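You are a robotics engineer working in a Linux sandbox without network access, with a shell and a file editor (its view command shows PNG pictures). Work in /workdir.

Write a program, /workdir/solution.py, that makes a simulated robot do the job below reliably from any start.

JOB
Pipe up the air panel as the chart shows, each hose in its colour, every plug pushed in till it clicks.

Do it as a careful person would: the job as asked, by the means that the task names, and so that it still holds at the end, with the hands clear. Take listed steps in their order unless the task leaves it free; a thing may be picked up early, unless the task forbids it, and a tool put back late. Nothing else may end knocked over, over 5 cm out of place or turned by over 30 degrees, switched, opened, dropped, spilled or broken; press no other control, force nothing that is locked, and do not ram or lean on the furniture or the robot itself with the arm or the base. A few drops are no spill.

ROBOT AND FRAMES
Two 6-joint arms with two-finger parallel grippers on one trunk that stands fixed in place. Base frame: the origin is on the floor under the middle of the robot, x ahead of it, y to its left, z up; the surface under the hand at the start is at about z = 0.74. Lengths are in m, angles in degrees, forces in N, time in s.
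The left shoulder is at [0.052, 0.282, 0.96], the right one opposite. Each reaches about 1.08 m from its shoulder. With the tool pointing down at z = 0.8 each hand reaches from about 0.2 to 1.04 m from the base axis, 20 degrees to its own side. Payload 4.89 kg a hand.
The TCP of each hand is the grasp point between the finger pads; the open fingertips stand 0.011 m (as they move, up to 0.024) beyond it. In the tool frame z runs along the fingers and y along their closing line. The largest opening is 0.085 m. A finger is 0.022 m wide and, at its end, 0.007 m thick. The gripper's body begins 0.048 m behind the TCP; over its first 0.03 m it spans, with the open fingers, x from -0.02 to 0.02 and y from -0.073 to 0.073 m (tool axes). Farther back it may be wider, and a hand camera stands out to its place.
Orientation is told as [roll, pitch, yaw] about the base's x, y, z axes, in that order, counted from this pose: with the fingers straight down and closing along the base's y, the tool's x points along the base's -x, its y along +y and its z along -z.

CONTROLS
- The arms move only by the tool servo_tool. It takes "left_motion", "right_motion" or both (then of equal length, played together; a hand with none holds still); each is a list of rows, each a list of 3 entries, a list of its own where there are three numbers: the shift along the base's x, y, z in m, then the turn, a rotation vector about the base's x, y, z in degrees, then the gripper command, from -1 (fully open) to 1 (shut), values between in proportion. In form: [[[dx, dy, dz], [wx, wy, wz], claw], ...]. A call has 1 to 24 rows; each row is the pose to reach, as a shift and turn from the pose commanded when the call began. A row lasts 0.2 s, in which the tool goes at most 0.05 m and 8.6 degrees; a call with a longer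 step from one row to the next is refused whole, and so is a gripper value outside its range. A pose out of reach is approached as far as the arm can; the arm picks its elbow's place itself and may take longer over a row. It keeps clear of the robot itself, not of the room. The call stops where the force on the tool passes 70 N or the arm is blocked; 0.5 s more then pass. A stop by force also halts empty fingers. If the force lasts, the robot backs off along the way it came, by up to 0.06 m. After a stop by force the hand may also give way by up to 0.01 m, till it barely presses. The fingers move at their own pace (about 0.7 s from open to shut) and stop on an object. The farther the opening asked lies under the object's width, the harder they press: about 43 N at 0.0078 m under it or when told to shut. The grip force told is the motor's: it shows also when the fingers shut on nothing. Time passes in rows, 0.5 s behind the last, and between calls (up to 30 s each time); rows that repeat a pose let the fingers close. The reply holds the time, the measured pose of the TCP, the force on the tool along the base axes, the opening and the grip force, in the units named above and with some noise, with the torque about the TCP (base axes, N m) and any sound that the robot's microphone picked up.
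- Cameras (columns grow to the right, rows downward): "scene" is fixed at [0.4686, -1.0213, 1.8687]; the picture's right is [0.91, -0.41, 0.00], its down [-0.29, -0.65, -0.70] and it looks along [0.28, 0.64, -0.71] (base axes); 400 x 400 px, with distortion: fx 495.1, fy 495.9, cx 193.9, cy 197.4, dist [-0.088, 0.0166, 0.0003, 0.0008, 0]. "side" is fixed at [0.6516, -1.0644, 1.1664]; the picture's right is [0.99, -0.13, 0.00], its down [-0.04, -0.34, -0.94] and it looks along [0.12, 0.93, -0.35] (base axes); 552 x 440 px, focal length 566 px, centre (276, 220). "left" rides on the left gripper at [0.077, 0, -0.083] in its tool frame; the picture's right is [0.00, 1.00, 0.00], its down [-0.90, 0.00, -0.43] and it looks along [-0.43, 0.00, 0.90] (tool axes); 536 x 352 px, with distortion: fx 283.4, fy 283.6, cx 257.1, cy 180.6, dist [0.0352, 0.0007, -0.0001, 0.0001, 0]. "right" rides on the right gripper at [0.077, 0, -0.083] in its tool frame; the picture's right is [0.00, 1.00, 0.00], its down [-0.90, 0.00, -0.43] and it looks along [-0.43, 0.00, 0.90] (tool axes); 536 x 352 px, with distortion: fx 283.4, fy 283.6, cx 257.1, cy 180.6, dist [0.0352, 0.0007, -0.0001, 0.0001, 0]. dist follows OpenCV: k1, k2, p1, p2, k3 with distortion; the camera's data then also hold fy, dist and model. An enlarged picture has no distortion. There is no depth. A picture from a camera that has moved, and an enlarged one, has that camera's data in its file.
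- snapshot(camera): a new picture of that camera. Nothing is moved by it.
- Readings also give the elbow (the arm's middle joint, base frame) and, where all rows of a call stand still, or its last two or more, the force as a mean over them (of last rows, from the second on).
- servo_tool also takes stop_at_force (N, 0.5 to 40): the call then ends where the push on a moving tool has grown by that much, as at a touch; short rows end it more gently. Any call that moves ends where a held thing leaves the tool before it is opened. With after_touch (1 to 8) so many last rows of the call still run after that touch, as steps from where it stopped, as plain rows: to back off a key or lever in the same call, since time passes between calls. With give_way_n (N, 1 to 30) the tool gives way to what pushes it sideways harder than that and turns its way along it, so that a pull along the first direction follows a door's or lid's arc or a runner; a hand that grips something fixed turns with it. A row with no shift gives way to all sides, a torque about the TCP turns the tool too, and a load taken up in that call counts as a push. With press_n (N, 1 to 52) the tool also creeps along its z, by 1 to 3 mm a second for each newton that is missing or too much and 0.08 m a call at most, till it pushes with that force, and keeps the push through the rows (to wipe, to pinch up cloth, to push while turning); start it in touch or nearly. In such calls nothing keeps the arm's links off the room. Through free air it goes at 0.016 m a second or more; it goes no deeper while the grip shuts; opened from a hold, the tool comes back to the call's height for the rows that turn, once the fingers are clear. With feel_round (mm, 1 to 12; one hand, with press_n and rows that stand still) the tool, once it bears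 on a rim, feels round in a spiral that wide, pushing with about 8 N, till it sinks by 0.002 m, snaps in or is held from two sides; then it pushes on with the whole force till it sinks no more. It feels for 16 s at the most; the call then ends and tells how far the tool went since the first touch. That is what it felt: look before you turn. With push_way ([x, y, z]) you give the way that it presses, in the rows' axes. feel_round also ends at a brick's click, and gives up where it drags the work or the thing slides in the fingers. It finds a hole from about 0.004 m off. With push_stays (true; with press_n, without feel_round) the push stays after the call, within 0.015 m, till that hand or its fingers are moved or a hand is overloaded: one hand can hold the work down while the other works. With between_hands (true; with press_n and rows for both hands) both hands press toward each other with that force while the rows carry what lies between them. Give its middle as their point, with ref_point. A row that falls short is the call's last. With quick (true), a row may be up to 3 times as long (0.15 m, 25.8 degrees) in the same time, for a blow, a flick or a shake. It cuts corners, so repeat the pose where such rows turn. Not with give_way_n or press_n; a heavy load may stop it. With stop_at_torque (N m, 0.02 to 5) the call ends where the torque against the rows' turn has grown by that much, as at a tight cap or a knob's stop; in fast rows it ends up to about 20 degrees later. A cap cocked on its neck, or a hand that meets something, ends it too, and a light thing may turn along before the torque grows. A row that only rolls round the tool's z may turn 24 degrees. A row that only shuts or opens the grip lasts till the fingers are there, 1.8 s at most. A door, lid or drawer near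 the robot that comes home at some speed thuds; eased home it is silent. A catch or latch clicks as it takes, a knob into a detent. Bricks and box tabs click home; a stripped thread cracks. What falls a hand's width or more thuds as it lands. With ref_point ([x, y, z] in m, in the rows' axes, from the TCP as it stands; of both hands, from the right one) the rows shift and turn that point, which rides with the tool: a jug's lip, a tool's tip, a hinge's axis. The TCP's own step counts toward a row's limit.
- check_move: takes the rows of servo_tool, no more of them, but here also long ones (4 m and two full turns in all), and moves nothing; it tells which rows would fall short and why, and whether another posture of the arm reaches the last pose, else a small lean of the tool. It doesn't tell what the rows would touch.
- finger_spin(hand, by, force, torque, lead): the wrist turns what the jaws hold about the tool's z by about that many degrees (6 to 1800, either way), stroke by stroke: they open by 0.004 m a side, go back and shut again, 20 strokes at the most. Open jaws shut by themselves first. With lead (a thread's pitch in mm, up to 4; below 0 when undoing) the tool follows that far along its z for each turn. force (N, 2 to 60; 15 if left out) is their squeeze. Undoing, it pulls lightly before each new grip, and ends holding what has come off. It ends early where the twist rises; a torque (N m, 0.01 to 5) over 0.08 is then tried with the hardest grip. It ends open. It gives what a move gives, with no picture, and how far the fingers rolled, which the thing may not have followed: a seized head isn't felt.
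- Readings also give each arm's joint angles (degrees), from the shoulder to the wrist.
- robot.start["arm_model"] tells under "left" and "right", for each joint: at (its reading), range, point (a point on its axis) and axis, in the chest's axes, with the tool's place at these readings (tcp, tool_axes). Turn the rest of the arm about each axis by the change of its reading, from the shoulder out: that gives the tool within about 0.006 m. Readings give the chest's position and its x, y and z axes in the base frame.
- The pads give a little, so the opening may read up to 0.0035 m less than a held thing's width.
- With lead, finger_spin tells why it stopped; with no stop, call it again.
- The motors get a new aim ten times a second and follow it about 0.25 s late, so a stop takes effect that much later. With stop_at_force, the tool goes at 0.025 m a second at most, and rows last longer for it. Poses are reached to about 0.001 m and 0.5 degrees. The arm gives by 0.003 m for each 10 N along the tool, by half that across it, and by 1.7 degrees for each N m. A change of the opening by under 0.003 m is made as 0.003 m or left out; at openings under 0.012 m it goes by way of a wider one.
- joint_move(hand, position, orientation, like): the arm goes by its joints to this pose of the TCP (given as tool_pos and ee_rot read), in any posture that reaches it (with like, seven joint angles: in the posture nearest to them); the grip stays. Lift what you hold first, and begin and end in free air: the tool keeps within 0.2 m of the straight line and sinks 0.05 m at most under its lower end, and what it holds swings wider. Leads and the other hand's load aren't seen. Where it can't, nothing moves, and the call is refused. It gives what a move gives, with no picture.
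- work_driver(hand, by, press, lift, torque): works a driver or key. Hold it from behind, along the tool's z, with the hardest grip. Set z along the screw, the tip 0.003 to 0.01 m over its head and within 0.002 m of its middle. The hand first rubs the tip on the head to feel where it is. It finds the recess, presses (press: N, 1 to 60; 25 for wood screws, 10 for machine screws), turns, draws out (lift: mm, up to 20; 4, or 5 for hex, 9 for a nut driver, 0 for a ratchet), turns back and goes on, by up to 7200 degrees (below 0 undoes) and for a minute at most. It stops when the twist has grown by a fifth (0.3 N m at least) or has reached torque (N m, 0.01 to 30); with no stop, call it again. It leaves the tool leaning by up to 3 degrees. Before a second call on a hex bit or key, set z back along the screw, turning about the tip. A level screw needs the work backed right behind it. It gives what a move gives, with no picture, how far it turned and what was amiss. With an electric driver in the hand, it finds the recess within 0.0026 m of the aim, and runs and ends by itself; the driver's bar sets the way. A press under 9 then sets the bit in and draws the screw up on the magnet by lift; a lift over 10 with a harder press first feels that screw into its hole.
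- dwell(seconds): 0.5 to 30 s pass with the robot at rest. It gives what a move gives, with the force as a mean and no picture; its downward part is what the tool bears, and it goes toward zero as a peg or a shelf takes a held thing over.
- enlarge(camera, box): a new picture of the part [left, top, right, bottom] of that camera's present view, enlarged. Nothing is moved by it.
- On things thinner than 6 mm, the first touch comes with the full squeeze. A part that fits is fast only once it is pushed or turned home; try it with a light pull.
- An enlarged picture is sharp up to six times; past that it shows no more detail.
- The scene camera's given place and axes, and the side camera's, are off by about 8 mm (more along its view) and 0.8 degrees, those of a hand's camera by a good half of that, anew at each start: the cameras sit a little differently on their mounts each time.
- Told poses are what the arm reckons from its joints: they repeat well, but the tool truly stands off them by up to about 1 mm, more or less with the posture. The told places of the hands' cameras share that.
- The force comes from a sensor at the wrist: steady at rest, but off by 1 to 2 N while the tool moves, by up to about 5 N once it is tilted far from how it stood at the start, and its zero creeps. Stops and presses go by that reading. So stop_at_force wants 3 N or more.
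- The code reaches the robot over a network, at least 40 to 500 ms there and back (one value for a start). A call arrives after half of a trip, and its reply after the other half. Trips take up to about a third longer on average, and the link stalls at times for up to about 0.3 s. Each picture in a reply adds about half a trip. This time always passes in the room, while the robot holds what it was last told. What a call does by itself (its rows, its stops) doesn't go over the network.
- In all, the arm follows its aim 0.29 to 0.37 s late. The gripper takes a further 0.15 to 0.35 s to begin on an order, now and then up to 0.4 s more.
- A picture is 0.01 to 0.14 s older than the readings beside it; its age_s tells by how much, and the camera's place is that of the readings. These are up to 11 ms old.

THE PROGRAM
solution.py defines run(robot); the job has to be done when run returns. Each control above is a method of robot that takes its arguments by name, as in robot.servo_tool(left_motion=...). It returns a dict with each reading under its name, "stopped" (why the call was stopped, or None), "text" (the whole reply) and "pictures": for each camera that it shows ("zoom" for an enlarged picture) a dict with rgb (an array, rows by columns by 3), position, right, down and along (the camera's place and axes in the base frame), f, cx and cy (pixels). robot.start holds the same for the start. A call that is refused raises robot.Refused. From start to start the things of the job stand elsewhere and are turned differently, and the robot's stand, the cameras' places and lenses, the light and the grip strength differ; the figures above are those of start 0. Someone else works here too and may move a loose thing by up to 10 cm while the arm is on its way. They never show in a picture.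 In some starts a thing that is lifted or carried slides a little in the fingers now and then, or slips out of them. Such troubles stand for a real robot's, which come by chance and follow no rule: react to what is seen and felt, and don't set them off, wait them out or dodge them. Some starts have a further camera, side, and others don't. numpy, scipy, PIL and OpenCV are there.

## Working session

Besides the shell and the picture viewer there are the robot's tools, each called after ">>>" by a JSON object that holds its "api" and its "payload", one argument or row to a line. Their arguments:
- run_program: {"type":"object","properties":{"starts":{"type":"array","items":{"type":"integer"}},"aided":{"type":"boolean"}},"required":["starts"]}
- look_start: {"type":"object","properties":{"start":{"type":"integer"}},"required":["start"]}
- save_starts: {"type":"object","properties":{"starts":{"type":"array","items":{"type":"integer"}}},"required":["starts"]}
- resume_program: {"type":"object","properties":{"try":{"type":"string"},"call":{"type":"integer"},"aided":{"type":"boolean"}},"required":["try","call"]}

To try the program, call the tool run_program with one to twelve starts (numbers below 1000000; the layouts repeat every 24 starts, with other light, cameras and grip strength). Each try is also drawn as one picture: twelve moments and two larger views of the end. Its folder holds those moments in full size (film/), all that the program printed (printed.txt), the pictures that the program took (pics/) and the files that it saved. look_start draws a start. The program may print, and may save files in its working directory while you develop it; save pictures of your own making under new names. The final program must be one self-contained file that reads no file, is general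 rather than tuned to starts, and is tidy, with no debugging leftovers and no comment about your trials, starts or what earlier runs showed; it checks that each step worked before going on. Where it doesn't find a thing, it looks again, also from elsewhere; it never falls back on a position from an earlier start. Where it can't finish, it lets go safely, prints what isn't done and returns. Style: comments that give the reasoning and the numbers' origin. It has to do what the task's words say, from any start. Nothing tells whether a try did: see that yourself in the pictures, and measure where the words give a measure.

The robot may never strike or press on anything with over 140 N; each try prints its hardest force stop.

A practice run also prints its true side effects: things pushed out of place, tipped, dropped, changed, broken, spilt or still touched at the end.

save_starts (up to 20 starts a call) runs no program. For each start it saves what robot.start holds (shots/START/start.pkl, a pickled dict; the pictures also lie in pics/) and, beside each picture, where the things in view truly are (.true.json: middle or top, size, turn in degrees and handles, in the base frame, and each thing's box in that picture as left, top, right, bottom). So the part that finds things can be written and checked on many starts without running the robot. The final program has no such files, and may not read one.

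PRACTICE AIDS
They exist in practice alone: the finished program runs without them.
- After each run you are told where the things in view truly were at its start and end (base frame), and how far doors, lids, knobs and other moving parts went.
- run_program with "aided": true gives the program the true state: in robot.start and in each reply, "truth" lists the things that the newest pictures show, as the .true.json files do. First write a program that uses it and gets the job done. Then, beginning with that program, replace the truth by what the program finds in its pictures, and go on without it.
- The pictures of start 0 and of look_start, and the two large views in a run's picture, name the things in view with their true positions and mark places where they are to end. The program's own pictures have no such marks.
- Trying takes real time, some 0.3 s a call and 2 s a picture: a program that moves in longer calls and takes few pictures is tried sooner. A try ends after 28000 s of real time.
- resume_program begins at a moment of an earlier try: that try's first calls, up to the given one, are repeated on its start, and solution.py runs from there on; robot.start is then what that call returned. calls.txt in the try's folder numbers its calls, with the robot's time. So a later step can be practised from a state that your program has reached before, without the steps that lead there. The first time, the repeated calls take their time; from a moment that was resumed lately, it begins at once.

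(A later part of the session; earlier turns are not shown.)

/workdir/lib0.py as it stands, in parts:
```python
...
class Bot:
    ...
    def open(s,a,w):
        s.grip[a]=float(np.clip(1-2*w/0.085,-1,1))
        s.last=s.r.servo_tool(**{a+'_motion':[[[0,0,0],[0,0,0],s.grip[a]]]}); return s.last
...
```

```bash
cd /workdir; cat src/p2.py
```

```text
# ---------------------------------------------------------------------------------------------
# Finding the panel, and calibrating a hand camera on it
# ---------------------------------------------------------------------------------------------

def sample(image, pixels):
    """An image's values at any array of pixel positions; 0 outside it."""
    flat = np.clip(pixels, -9, 9999).reshape(-1, 2).astype(np.float32)
    block = np.resize(flat, (len(flat) // 256 + 1, 256, 2))     # remap wants a picture's shape
    values = cv2.remap(image, block, None, cv2.INTER_LINEAR).reshape(-1, *image.shape[2:])
    return values[:len(flat)].reshape(pixels.shape[:-1] + image.shape[2:])


def circle(count):
    angles = np.arange(count) * 2 * np.pi / count
    return np.stack([np.cos(angles), np.sin(angles), 0 * angles], 1)


class Panel:
    """Where the panel stands: its origin on the bench and its yaw."""

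    def __init__(self, origin, yaw):
        self.origin, self.yaw = np.array(origin, float), yaw
        self.axes = turn(UP, yaw)
        self.bench = self.origin[2]

    def at(self, u, v, height=0.0):
        return self.origin + self.axes @ [u, v, height]

    def local(self, points):
        return (np.asarray(points) - self.origin) @ self.axes

    def port(self, key):
        """The middle of a port's mouth."""
        return self.at(*PORTS[key], PORT_H)

    def floor(self, points):
        """Height of what a loose thing rests on at these points: the plate or the bench."""
        u, v, _ = np.moveaxis(self.local(points), -1, 0)
        on_plate = (u > PLATE[0]) & (u < PLATE[1]) & (v > PLATE[2]) & (v < PLATE[3])
        return self.bench + PLATE_H * on_plate


def find_panel(view):
    """The panel from the pattern of its rings, or None if too few of them show."""
    corners = view.at_height(view.size * np.array([[0, 0], [0, 1], [1, 0], [1, 1]]), BENCH_Z + PORT_H)
    low, high = np.clip([corners.min(0), corners.max(0)], [0.2, -1, 0], [1.2, 1, 1])
    x, y = np.meshgrid(np.arange(low[0], high[0], 0.001), np.arange(low[1], high[1], 0.001), indexing="ij")
    grid = np.stack([x, y, np.full_like(x, BENCH_Z + PORT_H)], -1)
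    blue = sample(view.blueness(), view.project(grid))
    # On this millimetre plan a ring is blue all round at 5 mm from its middle, and not at 15 mm.
    ring, beyond = (np.sort([np.roll(blue, np.round(r * d[:2]).astype(int), (0, 1))
                             for d in circle(12)], axis=0) for r in (5, 15))
    score = cv2.GaussianBlur(ring[2] - beyond[-2], (0, 0), 1.5)
    peaks = (score > 12) & (score == cv2.dilate(score, np.ones((21, 21))))
    rings = grid[peaks][np.argsort(-score[peaks])[:20]] @ [1, 1j, 0]
    ports = np.array(list(PORTS.values())) @ [1, 1j]
    best, most = None, 5
    for a, b in itertools.combinations(rings, 2):
        for p, q in itertools.permutations(ports, 2):
            # The uncalibrated camera may misjudge sizes by 5 %; the panel faces the robot.
            spin = (b - a) / (q - p)
            if abs(q - p) > 0.08 and abs(abs(spin) - 1) < 0.06 and spin.real > 0.5:
                origin = (a + b - (p + q) * spin) / 2
                gaps = np.abs(origin + ports[:, None] * spin - rings).min(1)
                hits = np.clip(1.2 - gaps / 0.008, 0, 1).sum()
                if hits > most:
                    best = Panel([origin.real, origin.imag, BENCH_Z], np.angle(spin, deg=True))
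                    most = hits
    return best


def find_mouth(view, guess, within):
    """The middle of the port's mouth that lies within so far of guess, or None if it is hidden.

    It goes by the ring's inner edge, 4.1 mm from the middle, where white turns blue. That edge
    lies flat in the ring's top, so unlike the outline it is a true circle from any side.
    """
    if not view.shows(guess, RING_R * view.scale(guess)):
        return None
    blue = view.blueness()
    spokes = circle(24)
    steps = np.arange(-within, within + 1e-6, 0.0005)
    tries = guess + np.array([[dx, dy, 0] for dx in steps for dy in steps])
    inner, outer = (sample(blue, view.project(tries[:, None] + r * spokes)) for r in (0.0028, 0.0057))
    contrast = np.quantile(outer - inner, 0.3, axis=1)
    if contrast.max() < 20:
        return None
    middle = tries[contrast.argmax()]
    radii = np.linspace(0.0024, 0.0060, 37)
    for _ in range(3):
        profile = sample(blue, view.project(middle + spokes[:, None] * radii[:, None]))
        rise = np.clip(np.diff(profile), 0, None) ** 2 + 1e-9
        edge = rise @ (radii[1:] + radii[:-1]) / 2 / rise.sum(1)
        clear = profile[:, -5:].mean(1) - profile[:, :5].mean(1) > 0.5 * contrast.max()
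        if clear.sum() < 17:
            return None
        terms = (spokes + UP)[clear]
        fit = np.linalg.lstsq(terms, edge[clear], rcond=None)[0]
        middle = middle + fit * [1, 1, 0]
    round_enough = np.std(terms @ fit - edge[clear]) < 0.0003 and abs(fit[2] - 0.0041) < 0.0007
    return middle if round_enough else None


def calibrate(sightings, panel):
    """Fit the camera mount's error and the panel's place to sightings (picture, port, pixel).

    Returns the mount's fix, the panel, and the typical miss in m.
    """
    def misses(x):
        fitted = Panel(x[6:9], x[9])
        views = {id(picture): View(picture, x[:6]) for picture, _, _ in sightings}
        return np.array([(views[id(picture)].project(fitted.port(key)) - pixel)
                         / views[id(picture)].scale(fitted.port(key)) for picture, key, pixel in sightings])

    def residuals(x):
        # Told poses are true to a few tenths of a millimetre; mounts to 5 mm and half a degree.
        return np.concatenate([misses(x).ravel() / 0.0003, x[:3] / 0.005, x[3:6] / 0.009])

    first = np.concatenate([np.zeros(6), panel.origin, [panel.yaw]])
    x = least_squares(residuals, first, loss="soft_l1", f_scale=2, x_scale=[0.001] * 9 + [0.1]).x
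    return x[:6], Panel(x[6:9], x[9]), np.median(np.linalg.norm(misses(x), axis=1))


# ---------------------------------------------------------------------------------------------
# Reading the chart
# ---------------------------------------------------------------------------------------------

class Chart:
    """Where the chart stands: the middle of its lower edge and its yaw.

    It is an A3 board that leans back, and shows the panel from above with the front edge down.
    """
    WIDTH, HEIGHT, LEAN = 0.424, 0.303, 30
    # Each port's dot on the board: off it, to the left of the middle, up from the lower edge.
    DOTS = np.array([[0, 0.731 * v, 0.099 + 1.045 * u] for u, v in PORTS.values()])

    def __init__(self, origin, yaw):
        self.origin, self.yaw = np.array(origin, float), yaw
        self.axes = turn(UP, yaw) @ turn([0, 1, 0], self.LEAN)

    def at(self, points):
        return self.origin + np.asarray(points) @ self.axes.T

    def outline(self):
        half = self.WIDTH / 2
        return self.at([[0, -half, 0], [0, half, 0], [0, half, self.HEIGHT], [0, -half, self.HEIGHT]])


def coloured_lines(view):
    """Each thin coloured stroke in the picture: its colour and the pixels of its two ends."""
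    lines = []
    for colour in HUES:
        # Taking off the local ground keeps a colour cast on the paper from counting.
        stroke = cv2.morphologyEx(view.tint(colour), cv2.MORPH_TOPHAT, np.ones((17, 17))) > 0.17
        for contour in cv2.findContours(stroke.astype(np.uint8), cv2.RETR_EXTERNAL, cv2.CHAIN_APPROX_NONE)[0]:
            hull = cv2.convexHull(contour)[:, 0].astype(float)
            spans = dist(hull[:, None], hull)
            if spans.max() > 0.035 * view.focal[0] and cv2.contourArea(contour) > 8:
                lines.append((colour, hull[list(np.unravel_index(spans.argmax(), spans.shape))]))
    return lines


def read_chart(view, bench):
    """The chart and its list of (colour, port, port); None unless every port has its line."""
    lines = coloured_lines(view)
    if len(lines) < len(PORTS) // 2:
        return None
    ends = np.concatenate([pixels for _, pixels in lines])
    canvas = np.ones(view.rgb.shape[:2], np.uint8)
    canvas[ends[:, 1].astype(int), ends[:, 0].astype(int)] = 0
    nearness = np.clip(1 - cv2.distanceTransform(canvas, cv2.DIST_L2, 3) / (0.035 * view.focal[0]), 0, 1)
    places = np.array([[x, y, bench] for x in np.arange(0.8, 1.45, 0.012) for y in np.arange(-0.6, 0.6, 0.012)])
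    guesses = []
    for yaw in range(-45, 46, 5):
        score = sample(nearness, view.project(places[:, None] + Chart([0, 0, 0], yaw).at(Chart.DOTS))).sum(1)
        guesses.append((score.max(), *places[score.argmax(), :2], yaw))

    def misses(x):
        """From each dot to each end of a line, in m on the board."""
        dots = Chart([x[0], x[1], bench], x[2]).at(Chart.DOTS)
        return (view.project(dots)[:, None] - ends) / view.scale(dots)[:, None, None]

    def residuals(x):
        offsets = misses(x)
        return offsets[np.arange(len(offsets)), np.linalg.norm(offsets, axis=2).argmin(1)].ravel()

    x = least_squares(residuals, max(guesses)[1:], loss="soft_l1", f_scale=0.004, x_scale=[0.01, 0.01, 3]).x
    gaps = np.linalg.norm(misses(x), axis=2).T.reshape(len(lines), 2, -1)
    keys = list(PORTS)
    # Dots are 31 mm apart at the least, so an end within 13 mm of one is beyond doubt.
    wiring = [(colour, *(keys[k] for k in gap.argmin(1)))
              for (colour, _), gap in zip(lines, gaps) if gap.min(1).max() < 0.013]
    if sorted(key for _, *pair in wiring for key in pair) != sorted(keys):
        return None
    return Chart([x[0], x[1], bench], x[2]), wiring


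# ---------------------------------------------------------------------------------------------
# Finding and measuring plugs
# ---------------------------------------------------------------------------------------------

class Plug:
    """A plug's pose. The columns of axes run to the stem's tip, to a corner and to a flat."""
    RIM = BODY_R * circle(6)[:, [2, 0, 1]]
    FRONT = RIM + [BODY_HALF, 0, 0]
    SHOULDER = RIM - [BODY_HALF - CHAMFER, 0, 0]
    BACK = RIM * (1 - CHAMFER / BODY_R) - [BODY_HALF, 0, 0]
    CORNERS = np.concatenate([FRONT, SHOULDER, BACK])

    def __init__(self, colour, centre, axes):
        self.colour, self.centre, self.axes = colour, np.array(centre, float), axes
        self.axis = axes[:, 0]

    @classmethod
    def lying(cls, colour, centre, azimuth):
        return cls(colour, centre, turn(UP, azimuth))

    def at(self, points):
        return self.centre + np.asarray(points) @ self.axes.T

    def tip(self):
        return self.centre + TIP * self.axis

    def nudged(self, change):
        """Shifted along and turned about its own axes by these six numbers."""
        spin = Rotation.from_rotvec(change[3:], degrees=True).as_matrix()
        return Plug(self.colour, self.at(change[:3]), self.axes @ spin)

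    def carried(self, start, end):
        """Where it gets to in a hand that goes from pose start to pose end."""
        spin = end[1] @ start[1].T
        return Plug(self.colour, end[0] + spin @ (self.centre - start[0]), spin @ self.axes)

    def edges(self, eye, held):
        """The edges that show from eye, in its own axes, as pieces of about 6 mm.

        The body's outline is left out for a held plug, since it sinks into the pads there.
        """
        eye = (eye - self.centre) @ self.axes
        facing = unit(self.RIM + np.roll(self.RIM, -1, 0)) @ eye > BODY_FLAT + 0.15 * np.linalg.norm(eye)
        pieces = []
        for k in range(6):
            if (facing[k] and facing[k - 1]) or ((facing[k] or facing[k - 1]) and not held):
                pieces += [self.RIM[k] + [[x, 0, 0], [x + 0.007, 0, 0]] for x in (-0.010, -0.003, 0.004)]
            if facing[k]:
                pieces += [np.array([[0.9, 0.1], [0.1, 0.9]]) @ ring[[k, (k + 1) % 6]]
                           for ring in (self.FRONT, self.SHOULDER, self.BACK)]
        toward = unit(eye * [0, 1, 1])
        aside = np.cross([1, 0, 0], toward)
        for sign in (1, -1):
            pieces.append(sign * STEM_R * aside + [[BODY_HALF + 0.003, 0, 0], [TIP - 0.002, 0, 0]])
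            pieces.append(sign * FERRULE_R * aside - [[BODY_HALF + 0.001, 0, 0], [BODY_HALF + 0.006, 0, 0]])
        pieces.append([TIP, 0, 0] + np.sign(TIP - eye[0]) * (STEM_R - CHAMFER) * toward + np.outer([-0.001, 0.001], aside))
        return np.array(pieces)


def covered(view, points, border=0.0):
    """The part of the picture that the hull of these points covers, with a border in m."""
    canvas = np.zeros(view.rgb.shape[:2], np.uint8)
    pixels = np.clip(view.project(points), -3000, 3000)
    hull = cv2.convexHull(pixels.round().astype(np.int32))
    cv2.fillConvexPoly(canvas, hull, 1)
    if border:
        cv2.polylines(canvas, [hull], True, 1, int(np.clip(2 * border * np.median(view.scale(points)), 1, 250)))
    return canvas > 0


def fit_outline(view, plug, spread, within, hidden=False):
    """Fit a plug to the patch of its colour that lies within so far of where it is thought to be.

    spread tells how far each of the six numbers of Plug.nudged may be off. Returns the plug and
    the typical miss in m, or None if there is no such patch.
    """
    scale = view.scale(plug.centre)
    patch = view.mask(plug.colour) * (covered(view, plug.at(plug.CORNERS), within) & ~np.asarray(hidden))
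    disc = cv2.getStructuringElement(cv2.MORPH_ELLIPSE, (int(0.0035 * scale) * 2 + 1,) * 2)
    # Opening wipes out hoses; growing the rest back gives the body its corners again.
    core = cv2.morphologyEx(cv2.morphologyEx(patch, cv2.MORPH_CLOSE, np.ones((3, 3))), cv2.MORPH_OPEN, disc)
    count, labels = cv2.connectedComponents(core)
    if count < 2:
        return None
    own = np.bincount(labels[covered(view, plug.at(plug.CORNERS), 0.002)], minlength=count)[1:].argmax() + 1
    body = cv2.dilate((labels == own).astype(np.uint8), disc[::2, ::2]) * patch
    ways = circle(32)[:, :2]
    extent = (cv2.convexHull(cv2.findNonZero(body))[:, 0] @ ways.T).max(0)

    def misses(x):
        # The seventh number is how far blur has swollen the patch.
        drawn = view.project(plug.nudged(x[:6] * spread).at(plug.CORNERS))
        return ((drawn @ ways.T).max(0) + x[6] - extent) / scale

    noise = 0.0003 + 0.5 / scale
    x = least_squares(lambda x: np.concatenate([np.arcsinh(misses(x) / noise), x]), np.zeros(7)).x
    return plug.nudged(x[:6] * spread), np.mean(np.abs(misses(x)))


def match_edges(view, pieces, placed, mean, cover, spread):
    """The numbers that lay a model's edges on the picture's, and the share of them that show.

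    pieces are straight edges; placed(points, tries) puts the model's points into the room, once
    for each row of numbers. The search starts from a normal cloud (mean, cover) and holds the
    numbers to about spread from 0. Neighbouring edges are only a millimetre apart, so the cloud
    is drawn together round its best rows, rather than one guess pulled to the nearest edges.
    """
    # The square root lifts edges in the shade to the strength of those in the sun.
    image = np.sqrt(view.rgb.astype(np.float32) + 10)
    spots = (pieces[:, :1] + np.linspace(0, 1, 7)[:, None] * (pieces[:, 1:] - pieces[:, :1])).reshape(-1, 3)
    first = placed(spots, mean[None])[0]
    scale = np.mean(view.scale(first))
    drawn = view.project(first).reshape(len(pieces), 7, 2)
    across = unit(drawn[:, -1] - drawn[:, 0]) @ [[0, 1], [-1, 0]]

    def strength(slopes, tries, aside=0.0):
        pixels = view.project(placed(spots, tries)).reshape(len(tries), *drawn.shape) + aside * across[:, None]
        rise = sum(sample(slope, pixels).mean(2) * across[:, [k]] for k, slope in enumerate(slopes))
        return np.linalg.norm(rise, axis=2) * max(1, 0.00013 * scale)

    dice = np.random.default_rng(0)
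    for blur in np.geomspace(0.00025, 0.00009, 20):
        slopes = np.gradient(cv2.GaussianBlur(image, (0, 0), max(0.7, blur * scale)), axis=(1, 0))
        tries = dice.multivariate_normal(mean, cover, 700, method="eigh")
        score = 4 * np.log1p(strength(slopes, tries) / 0.06).sum(1) - 0.5 * np.sum((tries / spread) ** 2, axis=1)
        steps = tries[np.argsort(-score)[:40]] - mean
        mean, cover = mean + steps.mean(0), 0.15 * cover + 0.85 * steps.T @ steps / len(steps)
    beside = max(2.5, 0.0004 * scale)
    before, on, after = (strength(slopes, mean[None], d)[0] for d in (-beside, 0, beside))
    return mean, np.mean(on > 0.02 + 1.1 * np.maximum(before, after))


def fit_edges(view, plug, prior, spread, held):
    """Refine a plug whose outline is about right; also returns the share of its edges that show."""
    def placed(points, tries):
        spin = Rotation.from_rotvec(tries[:, 3:], degrees=True).as_matrix()
        return prior.at(points @ spin.transpose(0, 2, 1) + tries[:, None, :3])

    mean = np.concatenate([plug.centre - prior.centre, turn_between(prior.axes, plug.axes)]).reshape(2, 3) @ prior.axes
    # The outline leaves the distance, the roll and the pitch open, and fixes the rest well.
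    sight = np.concatenate([unit(plug.centre - view.position) @ prior.axes, np.zeros(3)])
    cover = np.diag([0.0005, 0.0005, 0.0005, 5, 5, 1.5]) ** 2 + np.outer(sight, sight) * 0.002**2
    change, share = match_edges(view, plug.edges(view.position, held), placed, mean.ravel(), cover, np.array(spread))
    return prior.nudged(change), share


def fit_ring(view, guess):
    """The middle of a port's mouth from close by, and the share of the ring's edges that show.

    The ring's size in the picture gives its distance, as the plug's gives the plug's, so what
    error is left in the camera's place is the same for both and drops out.
    """
    toward = unit((view.position - guess) * [1, 1, 0])
    rim = circle(16) @ np.stack([toward, np.cross(UP, toward), UP]) * RING_R / np.cos(np.pi / 16) ** 0.67
    top = np.stack([rim, np.roll(rim, -1, 0)], 1)
    near = top[top.mean(1) @ toward > 0.3 * RING_R]
    flanks = [sign * RING_R * np.cross(UP, toward) - np.outer(span, UP)
              for sign in (1, -1) for span in ((0.0003, RING_H / 2), (RING_H / 2, RING_H - 0.0003))]
    pieces = np.concatenate([top, near - UP * RING_H, flanks])
    shift, share = match_edges(view, pieces, lambda points, tries: guess + points + tries[:, None],
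                               np.zeros(3), np.eye(3) * 0.0012**2, np.full(3, 0.0012))
    return guess + shift, share


def find_lying(view, panel, hidden):
    """The plugs that lie in view, and points of the loose hoses by colour.

    hidden marks the parts of the picture that show other coloured things.
    """
    rim = view.size * np.array([[a, b] for a in (0, 0.5, 1) for b in (0, 0.5, 1)])
    rim = view.at_height(rim, panel.bench)
    low, high = np.clip([rim.min(0), rim.max(0)], view.position - 0.45, view.position + 0.45)
    x, y = np.meshgrid(np.arange(low[0], high[0], 0.001), np.arange(low[1], high[1], 0.001), indexing="ij")
    grid = np.stack([x, y, x], -1)
    grid[..., 2] = panel.floor(grid) + BODY_FLAT
    pixels = view.project(grid)
    # On this millimetre plan a body fills 22 by 12 cells, and its colour ends short of 38 by 22.
    cells = np.mgrid[-24:25, -24:25]
    templates = {}
    for azimuth in range(0, 180, 15):
        along, aside = (np.abs(np.tensordot(level(a)[:2], cells, 1)) for a in (azimuth, azimuth + 90))
        parts = [(along < 11) & (aside < 6), (along < 12) & (aside > 10.5) & (aside < 14),
                 (along > 17.5) & (along < 21) & (aside < 7)]
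        templates[azimuth] = sum(w * part / part.sum() for w, part in zip((1, -0.6, -0.6), parts))
    plugs, hoses = [], {}
    for colour in HUES:
        mask = (view.mask(colour) * ~hidden).astype(np.float32)
        plan = sample(mask, pixels)
        hoses[colour] = grid[::2, ::2][plan[::2, ::2] > 0.5] - UP * (BODY_FLAT - HOSE_R)
        scores = np.array([cv2.filter2D(plan, -1, t, borderType=cv2.BORDER_CONSTANT) for t in templates.values()])
        score = cv2.GaussianBlur(scores.max(0), (0, 0), 1.5)
        for i, j in np.argwhere((score > 0.56) & (score == cv2.dilate(score, np.ones((19, 19))))):
            plug = Plug.lying(colour, grid[i, j], list(templates)[scores[:, i, j].argmax()])
            fitted = fit_outline(view, plug, [0.004, 0.004, 0.001, 3, 2, 15], 0.004, hidden)
            if fitted is None or fitted[1] > 0.0013 or not view.shows(fitted[0].at(plug.CORNERS)).all():
                continue
            plug = fitted[0]
            # The hose leaves the ferrule straight and may bend away soon after.
            tails = [np.mean([sample(view.tint(colour) * ~hidden, view.project(
                plug.at([[sign * d, k * (d - 0.016), -0.001] for k in np.linspace(-0.3, 0.3, 7)]))).max()
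                for d in (0.025, 0.027, 0.029, 0.032, 0.036, 0.040)]) for sign in (-1, 1)]
            if tails[1] > tails[0]:
                plug = plug.nudged([0, 0, 0, 0, 0, 180])
            plug.sure = abs(tails[0] - tails[1])
            plug.miss = fitted[1]; plug.score = score[i, j]  #DBG
            if all(dist(plug.centre, other.centre) > 0.008 for other in plugs):
                plugs.append(plug)
    return plugs, hoses


def painted(view, panel, chart, filled):
    """The parts of the picture where colour belongs to the chart or the panel, or to a plug
    that sits in one of the filled ports."""
    hidden = covered(view, chart.outline(), 0.003) if chart else np.zeros(view.rgb.shape[:2], bool)
    for key in PORTS:
        heights = (-0.004, 2 * BODY_HALF if key in filled else 0)
        rim = np.concatenate([panel.port(key) + RING_R * circle(8) + UP * h for h in heights])
        if view.shows(rim, -30).any():
            hidden |= covered(view, rim, 0.002)
    for box in BRIGHT_FIXTURES:
        corners = np.array([panel.at(*c) for c in itertools.product(box[:2], box[2:4], (0.012, box[4]))])
        if view.shows(corners, -30).any():
            hidden |= covered(view, corners, 0.002)
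    return hidden
```

```bash
cd /workdir; cat src/p3.py; cat src/dbg.py; cat src/e.py; cat kv.py; cat truth.py; cat t6.py
```

```text
# ---------------------------------------------------------------------------------------------
# One arm: its moves, its fingers and its camera
# ---------------------------------------------------------------------------------------------

class Arm:
    ROW_SHIFT, ROW_TURN = 0.048, 8.2    # just under what one row may do
    FULL_OPENING = 0.085

    def __init__(self, robot, name):
        self.robot, self.name = robot, name
        self.side = 1 if name == "left" else -1
        self.linkage = Linkage(robot.start, name)
        self.reading = robot.start
        self.aim = self.pose()
        self.opening = self.FULL_OPENING
        self.fix = np.zeros(6)
        self.lens = robot.start["pictures"][name]
        told, (p, axes) = View(self.lens), self.pose()
        self.mount = axes.T @ (told.position - p), axes.T @ told.axes

    def pose(self):
        rolled = Rotation.from_euler("xyz", self.reading[self.name + "_ee_rot"], degrees=True)
        return np.array(self.reading[self.name + "_tool_pos"]), rolled.as_matrix() @ slanted(0, 0)

    def joints(self):
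        return np.delete(self.reading[self.name + "_joint angles"], 2)

    def width(self):
        return self.reading[self.name + "_width"]

    def force(self):
        return np.array(self.reading.get(self.name + "_mean force", self.reading[self.name + "_force"]))

    def heard(self):
        return str(self.reading.get("heard", ""))

    def servo(self, poses, **options):
        """One call of servo_tool through these poses; tells why it stopped, or None."""
        claw = float(np.clip(1 - 2 * self.opening / self.FULL_OPENING, -1, 1))
        rows = [[(p - self.aim[0]).tolist(), turn_between(self.aim[1], axes).tolist(), claw]
                for p, axes in poses]
        self.reading = self.robot.servo_tool(**{self.name + "_motion": rows}, **options)
        stopped = self.reading["stopped"]
        # Rows count from the pose last commanded, which a stop sets back to where the tool is.
        self.aim = self.pose() if stopped else poses[-1]
        log(self, len(rows), options)  #DBG
        return stopped

    def follow(self, way, pace=1.0, **options):
        """Go through the poses of a way, cut into rows; tells why it stopped, or None."""
        def length(a, b):
            return max(dist(a[0], b[0]) / self.ROW_SHIFT,
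                       np.linalg.norm(turn_between(a[1], b[1])) / self.ROW_TURN) / pace

        way = [self.aim] + list(way)
        marks = np.cumsum([0] + [length(a, b) + 1e-6 for a, b in zip(way, way[1:])])
        poses = []
        for at in np.linspace(0, marks[-1], int(marks[-1]) + 2)[1:]:
            k = min(np.searchsorted(marks, at), len(way) - 1)
            poses.append(blend(way[k - 1], way[k], (at - marks[k - 1]) / (marks[k] - marks[k - 1])))
        for part in np.array_split(np.arange(len(poses)), (len(poses) + 23) // 24):
            stopped = self.servo([poses[k] for k in part], **options)
            if stopped:
                return stopped
        return None

    def go(self, way, pace=1.0):
        """Like follow, for a way that should be free: any stop is a setback."""
        stopped = self.follow(way, pace)
        if stopped:
            raise Setback(f"the {self.name} arm was stopped: {stopped}")
        if dist(self.pose()[0], self.aim[0]) > 0.0025:
            self.aim = self.pose()

    def grip(self, opening):
        self.opening = opening
        self.servo([self.aim])

    def camera(self, pose=None):
        """A view without a new picture: where the camera is, or would be at this pose."""
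        p, axes = pose or self.pose()
        right, down, along = (axes @ self.mount[1]).T
        told = dict(self.lens, position=p + axes @ self.mount[0], right=right, down=down, along=along)
        return View(told, self.fix)

    def facing(self, axes, target, distance):
        """The pose with these axes that has the target in the part of the picture that is free
        of fingers, 14 degrees above its middle."""
        sight = self.mount[1] @ [0, -np.sin(np.radians(14)), np.cos(np.radians(14))]
        return target - axes @ (self.mount[0] + sight * distance), axes

    def look(self, points, border=0.0):
        """An enlarged picture that holds these points with a border round them."""
        camera = self.camera()
        points = np.atleast_2d(points)
        pixels, pad = camera.project(points), border * camera.scale(points)[:, None]
        low, high = (pixels - pad).min(0), (pixels + pad).max(0)
        low, high = np.clip(low, 0, camera.size), np.clip(high, 0, camera.size)
        # The box gets the picture's shape; past six times an enlargement shows no more.
        half = camera.size * np.clip(np.max((high - low) / camera.size), 1 / 6, 1) / 2
        middle = np.clip((low + high) / 2, half, camera.size - half)
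        box = np.concatenate([middle - half, middle + half]).round().astype(int).tolist()
        view = View(self.robot.enlarge(camera=self.name, box=box)["pictures"]["zoom"], self.fix)
        keep(self, view)  #DBG
        return view

    def snapshot(self):
        view = View(self.robot.snapshot(camera=self.name)["pictures"][self.name], self.fix)
        keep(self, view)  #DBG
        return view


_N = [0]
TAG = ['']
def log(arm, n, options):
    r = arm.reading
    print(f"   [{r['time']:.1f}] {arm.name[0]} n={n} {options or ''} p={r[arm.name+'_tool_pos']} q={np.round(arm.joints()).astype(int).tolist()} F={arm.force().round(1).tolist()} w={arm.width()} {r.get('heard','')} {(r['stopped'] or '')[:90]}")
def keep(arm, view):
    _N[0] += 1
    view.n = _N[0]
    pickle.dump(dict(picture=view.picture, fix=arm.fix, pose=arm.pose(), arm=arm.name, tag=TAG[0], width=arm.width(), mount=arm.mount, time=arm.reading['time']), open(f"k{_N[0]:03d}.pkl", "wb"))
    print(f"   pic k{_N[0]:03d} {TAG[0]}")


def run(robot):
    arms=[Arm(robot,'right'),Arm(robot,'left')]
    def jm(a,pose):
        q0=a.joints(); q1=a.linkage.inverse(pose)
        if q1 is None: print('unreachable'); return False
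        P,R,_=a.linkage.forward(q0+(q1-q0)*np.linspace(0,1,30)[1:-1,None]); a.go(list(zip(P,R))+[pose]); return True
    arms[1].go([(np.array([.45,.55,1.1]),slanted(0,0))])
    for a in arms:
        s=a.side
        jm(a,a.facing(slanted(0,0),np.array([.72,-.1+s*.1,.78]),.42)); TAG[0]='over'; a.snapshot()
        if s<0:
            T=np.array([1.14,-.1,.85]); jm(a,a.facing(slanted(0,35),T,.55)); TAG[0]='chart'; a.look(T+[[0,-.33,0],[0,.33,0]]); a.snapshot()
        T=np.array([.72,-.1+s*.11,.79]); TAG[0]='cal'
        for az,t,d in [(0,30,.27),(-s*80,25,.3),(s*90,-30,.32)]:
            if jm(a,a.facing(slanted(az,t),T,d)): a.look(T,.12)
        T=np.array([.92,-.1+s*.24,.74]); jm(a,a.facing(slanted(0,12),T,.42)); TAG[0]='hose'; a.snapshot(); a.look(T+[0,.15,0],.13); a.look(T-[0,.15,0],.13)
        if s<0: jm(a,(np.array([.45,s*.55,1.1]),slanted(0,0)))
    print('\n'*30)
import pickle,sys,numpy as np,cv2,glob,os
from PIL import Image
def load(f): return pickle.load(open(f,'rb'))
def sheet(ims,cols,scale,out,labels=None):
    W=int(536*scale);H=int(352*scale); rows=(len(ims)+cols-1)//cols
    S=np.zeros((rows*H,cols*W,3),np.uint8)
    for i,im in enumerate(ims):
        im=np.ascontiguousarray(im); k=min(W/im.shape[1],H/im.shape[0]); im=cv2.resize(im,None,fx=k,fy=k,interpolation=cv2.INTER_AREA if k<1 else cv2.INTER_CUBIC)[:H,:W].copy()
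        if labels: cv2.putText(im,str(labels[i]),(3,14),0,.45,(255,255,0),1,cv2.LINE_AA)
        S[i//cols*H:i//cols*H+im.shape[0],i%cols*W:i%cols*W+im.shape[1]]=im
    Image.fromarray(S).save(out)
if __name__=='__main__':
    out,cols,scale=sys.argv[1],int(sys.argv[2]),float(sys.argv[3]); fs=sys.argv[4:]
    K=[load(f) for f in fs]
    sheet([k['picture']['rgb'] for k in K],cols,scale,out,[f.split('/')[-2][4:]+' '+os.path.basename(f)[:-4]+' '+k['tag'] for f,k in zip(fs,K)])
import json,glob,numpy as np
def hoses(s):
    th=[]
    for f in sorted(glob.glob(f'/workdir/shots/{s}/pics/*.true.json')):
        T=json.load(open(f))['things']
        for t in T:
            if not any(u['name']==t['name'] and u['centre']==t['centre'] for u in th): th.append(t)
    H=[]
    for t in th:
        if 'hose' in t['name']:
            c=np.array(t['corners']); e=[c[c[:,1].argmax()],c[c[:,1].argmin()]]; col=t['name'].split()[0]; pl=[]
            for k in (0,1):
                cand=[np.array(p['centre']) for p in th if p['name']==col+' plug' and abs(np.linalg.norm(np.array(p['centre'])-e[k])-.026)<.004]
                d=(e[k]-e[1-k])/np.linalg.norm(e[k]-e[1-k]); cand.sort(key=lambda q:np.linalg.norm(q-e[k]-d*.026))
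                if cand: d=cand[0]-e[k]; d[2]=0; d/=np.linalg.norm(d)
                pl.append((e[k]+d*.020,d))
            H.append((col,pl,np.array(t['centre']),t['top_z']))
    return H
from solution import *
from kv import *
import time
np.set_printoptions(precision=2,suppress=True,linewidth=160)
fix=np.array([.0029,.0044,-.0034,.0044,.0063,.0018]); ims=[]
def draw(v,p,k=2,held=True):
    im=cv2.resize(v.rgb,None,fx=k,fy=k,interpolation=cv2.INTER_CUBIC)
    for a,b in v.project(p.at(p.edges(v.position,held))): cv2.line(im,tuple((((a+.5)*k-.5)*16).astype(int)),tuple((((b+.5)*k-.5)*16).astype(int)),(255,0,255),1,cv2.LINE_AA,4)
    cv2.circle(im,tuple(((v.project(p.tip())+.5)*k).astype(int)),3,(255,0,0),-1); return im
if __name__=='__main__':
  fs=['runs/008_start0/'+n for n in 'ga1 ga2 gb1 gb2 ba1 ba2 bb1 bb2'.split()]+['runs/005_start0/'+n for n in 'a2 a4 a6'.split()]+['runs/006_start0/a4','runs/006_start0/b3']
  s0=load('shots/0/start.pkl')
  class F: start=s0
  A=Arm(F,'right')
  for f in fs:
    pic=load(f+'.pkl'); v=View(pic,fix); v0=View(pic)
    R=v0.axes@A.mount[1].T; p=v0.position-R@A.mount[0]
    phi=45; a=R@[np.sin(np.radians(phi)),0,np.cos(np.radians(phi))]; up=R@[np.cos(np.radians(phi)),0,-np.sin(np.radians(phi))]
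    c=p+R@[-.011,0,.024]+up*.006+a*.004
    pr=Plug('blue' if f[-3]=='b' else 'green',c,np.stack([a,np.cross(up,a),up],1)); t=time.time()
    sp=np.array([.005,.002,.003,10,8,2])
    o,m=fit_outline(v,pr,sp*[1,1,1,.1,.5,1],.008); e,q=fit_edges(v,o,pr,sp,True)
    pit=lambda p:round(np.degrees(np.arcsin(p.axis[2])),1)
    print(f[5:],'outl',o.centre*1000,pit(o),round(m*1000,2),'edge',e.centre*1000,pit(e),'tip',e.tip()*1000,'q',round(q,2),'d',(e.centre-pr.centre)@pr.axes*1000,turn_between(pr.axes,e.axes)@pr.axes,round(time.time()-t,2))
    ims.append(draw(v,e)[:,300:800])
  S=np.vstack([np.hstack(ims[:6]),np.hstack(ims[6:12])]); Image.fromarray(cv2.resize(S,None,fx=.62,fy=.62,interpolation=cv2.INTER_AREA)).save('tmp/m.png')
```

View /workdir/start0/pics/000_scene.png

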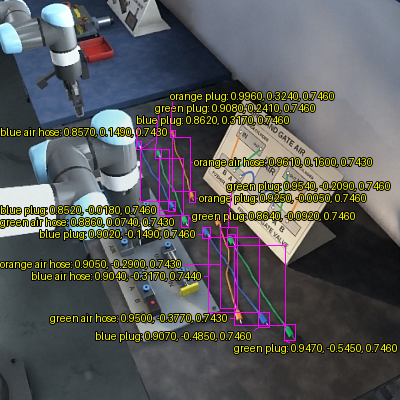

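```bash
cd /workdir; ls runs runs/008_start0 runs/010_start1; cat e.py | head -150; cat t3.py; cat t4.py; cat t8.py; nproc; free -g
```

```text
runs:
003_start0
004_start0
005_start0
006_start0
007_start0
008_start0
009_start0
010_start1
010_start10
010_start14
010_start17
010_start2
010_start21
010_start5
010_start6

runs/008_start0:
ba0.pkl
ba0.png
ba1.pkl
ba1.png
ba2.pkl
ba2.png
ba3.pkl
ba3.png
bb0.pkl
bb0.png
bb1.pkl
bb1.png
bb2.pkl
bb2.png
bb3.pkl
bb3.png
bs.pkl
bs.png
bz.pkl
bz.png
calls.txt
film
film.png
ga0.pkl
ga0.png
ga1.pkl
ga1.png
ga2.pkl
ga2.png
ga3.pkl
ga3.png
gb0.pkl
gb0.png
gb1.pkl
gb1.png
gb2.pkl
gb2.png
gb3.pkl
gb3.png
gs.pkl
gs.png
gz.pkl
gz.png
os.pkl
os.png
pics
printed.txt
solution.py

runs/010_start1:
calls.txt
film
film.png
k001.pkl
k002.pkl
k003.pkl
k004.pkl
k005.pkl
k006.pkl
k007.pkl
k008.pkl
k009.pkl
k010.pkl
k011.pkl
k012.pkl
k013.pkl
k014.pkl
k015.pkl
k016.pkl
pics
printed.txt
solution.py
def run(robot):
    b=Bot(robot); a='right'; g=np.array([-0.00626,0,0.01973])
    p0,R=b.pose(a); port=np.array([.7697,-.1848,.794]); p0=p0+[0,-.0014,-.008]
    tip=p0+R@g-UP*.028
    def show(t):
        p,_=b.pose(a); l=b.last; print(t,np.round((p-p0)*1000,1),l['right_force'],l.get('heard'),(l['stopped'] or '')[:300])
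    d=unit([1,1,0]); s=unit([-1,1,0])
    for nm,o in [('d2',d*.002),('d3',d*.003),('d4',d*.004),('-d3',-d*.003),('s3',s*.003),('s5',s*.005)]:
        b.line(a,p0+o,R); b.line(a,p0+o-UP*.02,R,stop_at_force=8); show(nm); b.line(a,p0+o,R)
        if b.last.get('heard'): return
    b.zoom_at(a,port+UP*.02,.03,'b3'); print([t for t in b.truth if 'green plug' in t['name']][2:3])
    for ang in (6,12):
        Q=rot(s,ang); p=tip+Q@(p0-tip); b.line(a,p,Q@R); b.line(a,p-UP*.02,stop_at_force=8); print(np.round((b.pose(a)[0]-p)*1000,1)); show(ang); b.line(a,p,Q@R)
    b.zoom_at(a,port+UP*.02,.03,'b4'); print([t for t in b.truth if 'green plug' in t['name']][2:3])
    Q=rot(s,-10); p=tip+Q@(p0-tip)+d*.0045; b.line(a,p,Q@R); b.line(a,p-UP*.02,stop_at_force=4); print(np.round((b.pose(a)[0]-p)*1000,1)); show('touch')
    b.last=robot.servo_tool(right_motion=[[[0,0,0],[0,0,0],1]]*2,press_n=28,push_way=[0,0,-1],feel_round=7); print(np.round((b.pose(a)[0]-p)*1000,1)); b.show(a,'feel')
    b.zoom_at(a,port+UP*.02,.03,'b5'); print([t for t in b.truth if 'green plug' in t['name']][2:3])
from solution import *
class Fake:
    Refused=Exception
    def __init__(s,n): s.start=pickle.load(open(f'shots/{n}/start.pkl','rb'))
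for n in range(0,24,3):
    r=Fake(n)
    for nm in ('right','left'):
        a=Arm(r,nm); L=a.linkage
        if n<4: print(L.base,L.upper,L.fore,L.offset,L.knuckle,L.hand,a.joints(),L.inverse(a.pose()).round(1),(L.forward(a.joints())[0]-a.pose()[0]).round(4))
        print(n,nm,a.mount[0].round(4),a.mount[1][:,2].round(3),a.lens['cx'],a.lens['cy'],a.lens['dist'][0])
        if n==0:
            s=a.side
            print([L.inverse(a.facing(slanted(az,t),np.array([.72,-.1+s*.11,.79]),d)) for az,t,d in [(0,30,.27),(-s*80,25,.3),(-s*90,-35,.32),(s*90,-30,.32)]],L.inverse(a.facing(slanted(0,12),np.array([.92,-.1+s*.24,.74]),.42)),L.inverse(a.facing(slanted(0,35),np.array([1.12,-.1,.85]),.5)),L.inverse(a.facing(slanted(0,0),np.array([.74,-.1+s*.08,.78]),.42)))
from solution import *
from kv import *
import time
np.set_printoptions(precision=2,suppress=True,linewidth=160)
C={}; allr={}
for d in sorted(glob.glob('runs/010_*')):
    K=[load(f) for f in sorted(glob.glob(d+'/k*.pkl'))]
    for arm in ('right','left'):
        t=time.time()
        ks=[k for k in K if k['arm']==arm]
        P=find_panel(View(ks[0]['picture']))
        S=[]; n=[]
        for k in ks:
            if k['tag'] in ('cal','over'):
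                v=View(k['picture']); c=0
                for key in PORTS:
                    m=find_mouth(v,P.port(key),.012)
                    if m is not None: S.append((k['picture'],key,v.project(m))); c+=1
                n.append(c)
        fix,P2,e=calibrate(S,P)
        S2=[s for s in S if 'dist' not in s[0]]
        fixb,P3,e3=calibrate(S2,P)
        print(d[9:],arm[0],n,fix*1000,P2.origin*1000,round(P2.yaw,2),'miss',round(e*1000,2),'| zoom only',(fixb-fix)[:3]*1000,round(e3*1000,2),round(time.time()-t,1))
        C[d,arm]=(fix,P2.origin,P2.yaw)
        for pic,key,px in S2: allr.setdefault(key,[]).append(P2.local(View(pic,fix).at_height(px,P2.port(key)[2]))[:2]-PORTS[key])
for k,v in allr.items(): print(k,len(v),np.mean(v,0)*1000,np.std(v,0)*1000)
pickle.dump(C,open('tmp/cal010.pkl','wb'))
from solution import *
from kv import *
from truth import hoses
import time
np.set_printoptions(precision=1,suppress=True,linewidth=160)
C=load('tmp/cal010.pkl'); CH=load('tmp/chart010.pkl'); ims=[]; E=[]
for d in sorted(glob.glob('runs/010_*')):
    T=[(c,p,a) for c,pl,_,_ in hoses(int(d[14:])) for p,a in pl]
    for f in sorted(glob.glob(d+'/k*.pkl')):
        k=load(f); fix,o,yaw=C[d,k['arm']]; P=Panel(o,yaw); v=View(k['picture'],fix); t=time.time()
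        hid=painted(v,P,Chart(*CH[d]),[]); pl,ho=find_lying(v,P,hid); t=time.time()-t; bad=''
        im=v.rgb.copy(); im[hid]//=2
        for p in pl:
            cv2.arrowedLine(im,*[tuple(q) for q in v.project([p.centre,p.tip()]).astype(int)],(255,0,255),1)
            c,q,a=min([x for x in T if x[0]==p.colour],key=lambda x:dist(x[1],p.centre))
            e=dist(q[:2],p.centre[:2]); an=angle_between(a,p.axis)
            if e<.015: E.append((k['tag']=='hose' and 'dist' not in k['picture'],e*1000,min(an,180-an),p.miss*1000,p.score,p.sure))
            if e>.015 or an>15: bad+=f' BAD {p.colour} e{e*1000:.0f} a{an:.0f} sure{p.sure:.2f}'
        for c,q,a in T:
            if v.shows(q,.025*v.scale(q)) and not any(dist(p.centre,q)<.015 for p in pl): bad+=f' MISS {c}'; cv2.circle(im,tuple(v.project(q).astype(int)),14,(255,255,0))
        if bad: print(f[9:],k['tag'],bad); ims.append((im,f[9:]))
E=np.array(E)
for z in (0,1): print(np.percentile(E[E[:,0]==z][:,1:]*[1,1,1,100,100],[0,5,50,95,100],axis=0))
print(t,len(E)); sheet([i[0] for i in ims[:20]],4,.8,'tmp/m.png',[i[1] for i in ims[:20]])
2
               total        used        free      shared  buff/cache   available
Mem:               3           0           3           0           0           3
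Swap:              0           0           0
```

```bash
cd /workdir; python3 kv.py tmp/m.png 3 1 runs/010_start1/k001.pkl runs/010_start1/k004.pkl runs/010_start1/k005.pkl runs/010_start1/k006.pkl runs/010_start1/k007.pkl runs/010_start1/k009.pkl; python3 - <<'E'
from PIL import Image
import numpy as np
ims=[Image.open(f'/workdir/runs/008_start0/{n}.png').resize((536,352)) for n in 'ga0 ga1 ga2 gb1 gb2 gb3'.split()]
S=Image.new('RGB',(536*3,352*2))
for i,im in enumerate(ims): S.paste(im,(i%3*536,i//3*352))
S.save('/workdir/tmp/m2.png')
E
cat runs/008_start0/solution.py | tail -90
```

```text
        pic=dict(pic); pic['state']={k:v for k,v in s.last.items() if k not in('pictures','text')}
        pickle.dump(pic,open(f'{name}.pkl','wb')); cv2.imwrite(f'{name}.png',pic['rgb'][:,:,::-1]); return pic
    def snap(s,c,name): 
        r=s.r.snapshot(camera=c); s.truth=r.get('truth'); return s.keep(r['pictures'][c],name)
    def zoom(s,c,box,name): 
        r=s.r.enlarge(camera=c,box=[int(b) for b in box]); s.truth=r.get('truth'); return s.keep(r['pictures']['zoom'],name)
    def zoom_at(s,c,P,half,name):
        pic=s.r.start['pictures'].get(c) if c in('scene','side') else None
        if c in ('scene','side'):
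            pic=pickle.load(open(f'/workdir/shots/{START}/start.pkl','rb'))['pictures'][c]
        else:
            p,R=s.pose(c); pic=dict(position=p+R@[.077,0,-.083],right=R@[0,1,0],down=R@[-.9026,0,-.4305],along=R@[-.4305,0,.9026],f=283.4,cx=257.1,cy=180.6,rgb=np.zeros((352,536)))
        u=project(pic,P); d=(np.array(P)-pic['position'])@pic['along']; h=half*pic['f']/d; H,W=pic['rgb'].shape[:2]
        return s.zoom(c,[max(0,u[0]-h*W/H),max(0,u[1]-h),min(W,u[0]+h*W/H),min(H,u[1]+h)],name)
    def show(s,a,tag=''):
        l=s.last; print(tag,l['time'],l[a+'_tool_pos'],l[a+'_ee_rot'],'F',l.get(a+'_mean force',l[a+'_force']),'T',l[a+'_ft_torque'],'w',l[a+'_width'],l[a+'_finger_force'],'q',s.q(a),l['stopped'],{k:v for k,v in l.items() if not k.startswith(('left','right','chest','time','text','stopped','truth','pictures','arm_model'))})
def project(pic,P):
    d=np.asarray(P,float)-pic['position']; z=d@pic['along']; x=d@pic['right']/z; y=d@pic['down']/z
    if 'dist' in pic:
        k1,k2,p1,p2,k3=pic['dist']; r=x*x+y*y; g=1+k1*r+k2*r*r+k3*r**3
        x,y=x*g+2*p1*x*y+p2*(r+2*x*x),y*g+p1*(r+2*y*y)+2*p2*x*y
    return np.stack([pic['cx']+pic['f']*x,pic['cy']+pic.get('fy',pic['f'])*y],-1)
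def ray(pic,uv):
    uv=np.asarray(uv,float); x=(uv[...,0]-pic['cx'])/pic['f']; y=(uv[...,1]-pic['cy'])/pic.get('fy',pic['f'])
    if 'dist' in pic:
        k1,k2,p1,p2,k3=pic['dist']; x0,y0=x,y
        for _ in range(8):
            r=x*x+y*y; g=1+k1*r+k2*r*r+k3*r**3
            x,y=(x0-2*p1*x*y-p2*(r+2*x*x))/g,(y0-p1*(r+2*y*y)-2*p2*x*y)/g
    return unit(x[...,None]*pic['right']+y[...,None]*pic['down']+pic['along'])
def onplane(pic,uv,z):
    d=ray(pic,uv); return pic['position']+d*((z-pic['position'][2])/d[...,2:3])
def toolR(z,x):
    z=unit(z); x=unit(np.array(x,float)-z*(np.array(x,float)@z)); return np.stack([x,np.cross(z,x),z],1)
CAMP=np.array([.077,0,-.083]); CAMR=np.array([[0,1,0],[-.9026,0,-.4305],[-.4305,0,.9026]]).T
def campose(eye,target,up,row=0.):
    """tool pose with camera at eye, target seen `row` degrees above the centre, image-up toward up"""
    f=unit(np.array(target,float)-eye); dn=-unit(np.array(up,float)-f*(np.array(up,float)@f)); rt=np.cross(dn,f)
    C=np.stack([rt,dn,f],1)@rot([1,0,0],-row); R=C@CAMR.T
    U,_,Vt=np.linalg.svd(R); R=U@Vt
    return np.array(eye)-R@CAMP,R
START=0
def grasp_pose(G,a,phi,roll=0.,h=.0075):
    """G point on plug axis, a axis to the stem tip; returns tool pose and G in tool frame"""
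    a=unit(a); u=unit(UP-a*a[2]); u=rot(a,roll)@u; c,s=np.cos(np.radians(phi)),np.sin(np.radians(phi))
    R=toolR(a*c-u*s,a*s+u*c); g=np.array([-.011,0,.024])+R.T@u*h*.85
    return G-R@g,R,g
def insert_R(yaw,phi):
    d=np.array([np.cos(np.radians(yaw)),np.sin(np.radians(yaw)),0]); c,s=np.cos(np.radians(phi)),np.sin(np.radians(phi))
    return toolR(-UP*c+d*s,-UP*s-d*c)
O=np.array([.665,-.099,.794])
def plugs(b,col):
    out=[]
    for h in b.truth:
        if h['name']==col+' air hose':
            for t in b.truth:
                if t['name']==col+' plug':
                    c=np.array(t['centre']); e=np.array(h['corners']); d=np.linalg.norm(e-c,axis=1); k=np.argmin(abs(d-.026))
                    if abs(d[k]-.026)<.003: out.append((c,unit(c-e[k]),t['tilt']))
    return out
def pick(b,a,C,ax,phi,tag):
    p,R,g=grasp_pose(C-ax*.010,ax,phi); p[2]=max(p[2],.7405-(R@[-.011,0,.024])[2]); g=R.T@(C-ax*.01-p)
    b.open(a,.026)
    b.joint(a,p+UP*.07,R); b.line(a,p); b.snap('scene',tag+'0'); b.open(a,0); b.show(a,'pick'); b.zoom_at(a,C,.025,tag+'1')
    return p,R,g
def ins(b,a,port,Ri,g,tag):
    b.line(a,port+UP*.035-Ri@g,Ri); b.last=b.r.dwell(seconds=.5); b.zoom_at(a,port+UP*.02,.03,tag+'2'); p,R=b.pose(a)
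    c=min((np.array(t['centre']) for t in b.truth if 'plug' in t['name']),key=lambda c:np.linalg.norm(c-p)); print('off',c-port,[t['tilt'] for t in b.truth if t['centre']==list(c)])
    e=port-c; e[2]=0
    b.line(a,p+e-UP*.004); p,R=b.pose(a)
    b.line(a,p-UP*.045,stop_at_force=24); b.show(a,'ins')
    b.open(a,.026); b.line(a,b.pose(a)[0]-R[:,2]*.12); b.snap('side',tag+'3')
def run(robot):
    b=Bot(robot); a='right'; b.line('left',[.5,.5,1.1])
    for col,C,ax,p1,p2,lay,y1,y2 in [('green',[.954,-.209,.7465],[0.017,1,0],[0,-.15,0],[.105,-.085,0],-75,-30,70),('blue',[.902,-.149,.7465],[0,1,0],[0,-.023,0],[0,-.107,0],-10,0,0),('orange',None,None,[0,-.193,0],[.105,-.18,0],-80,-20,90)]:
        b.snap('side',col[0]+'s')
        if C is None: C,ax,_=min(plugs(b,col),key=lambda t:np.linalg.norm(t[0]-[.86,-.45,.74])); print(C,ax)
        p,R,g=pick(b,a,np.array(C),unit(ax),45,col[0]+'a')
        b.line(a,p+UP*.06); b.line(a,[.85,-.33,1.06])
        d=np.array([np.cos(np.radians(lay)),np.sin(np.radians(lay)),0]); Ri=insert_R(y1,45)
        b.joint(a,O+p1+d*.22+UP*.23-Ri@g,Ri); b.line(a,O+p1+d*.2+UP*.17-Ri@g); b.line(a,O+p1+UP*.06-Ri@g)
        ins(b,a,O+p1,Ri,g,col[0]+'a')
        C,ax,tl=min(plugs(b,col),key=lambda t:np.linalg.norm(t[0]-(O+p1+d*.25))); print(C,ax,tl)
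        p,R=b.pose(a); b.line(a,p+UP*.1)
        pp,RR,_=grasp_pose(C,ax,50); q=ik(a,pp,RR); print(q)
        if abs(q[5])>172: ax=rot(UP,np.sign(q[5])*(abs(q[5])-172))@ax
        p,R,g=pick(b,a,C,ax,50,col[0]+'b')
        Ri=insert_R(y2,50); b.line(a,p+UP*.12-d*.06); b.joint(a,O+p2+UP*.12-Ri@g,Ri)
        ins(b,a,O+p2,Ri,g,col[0]+'b')
        b.line(a,b.pose(a)[0]+UP*.1); b.snap(a,col[0]+'z')
```

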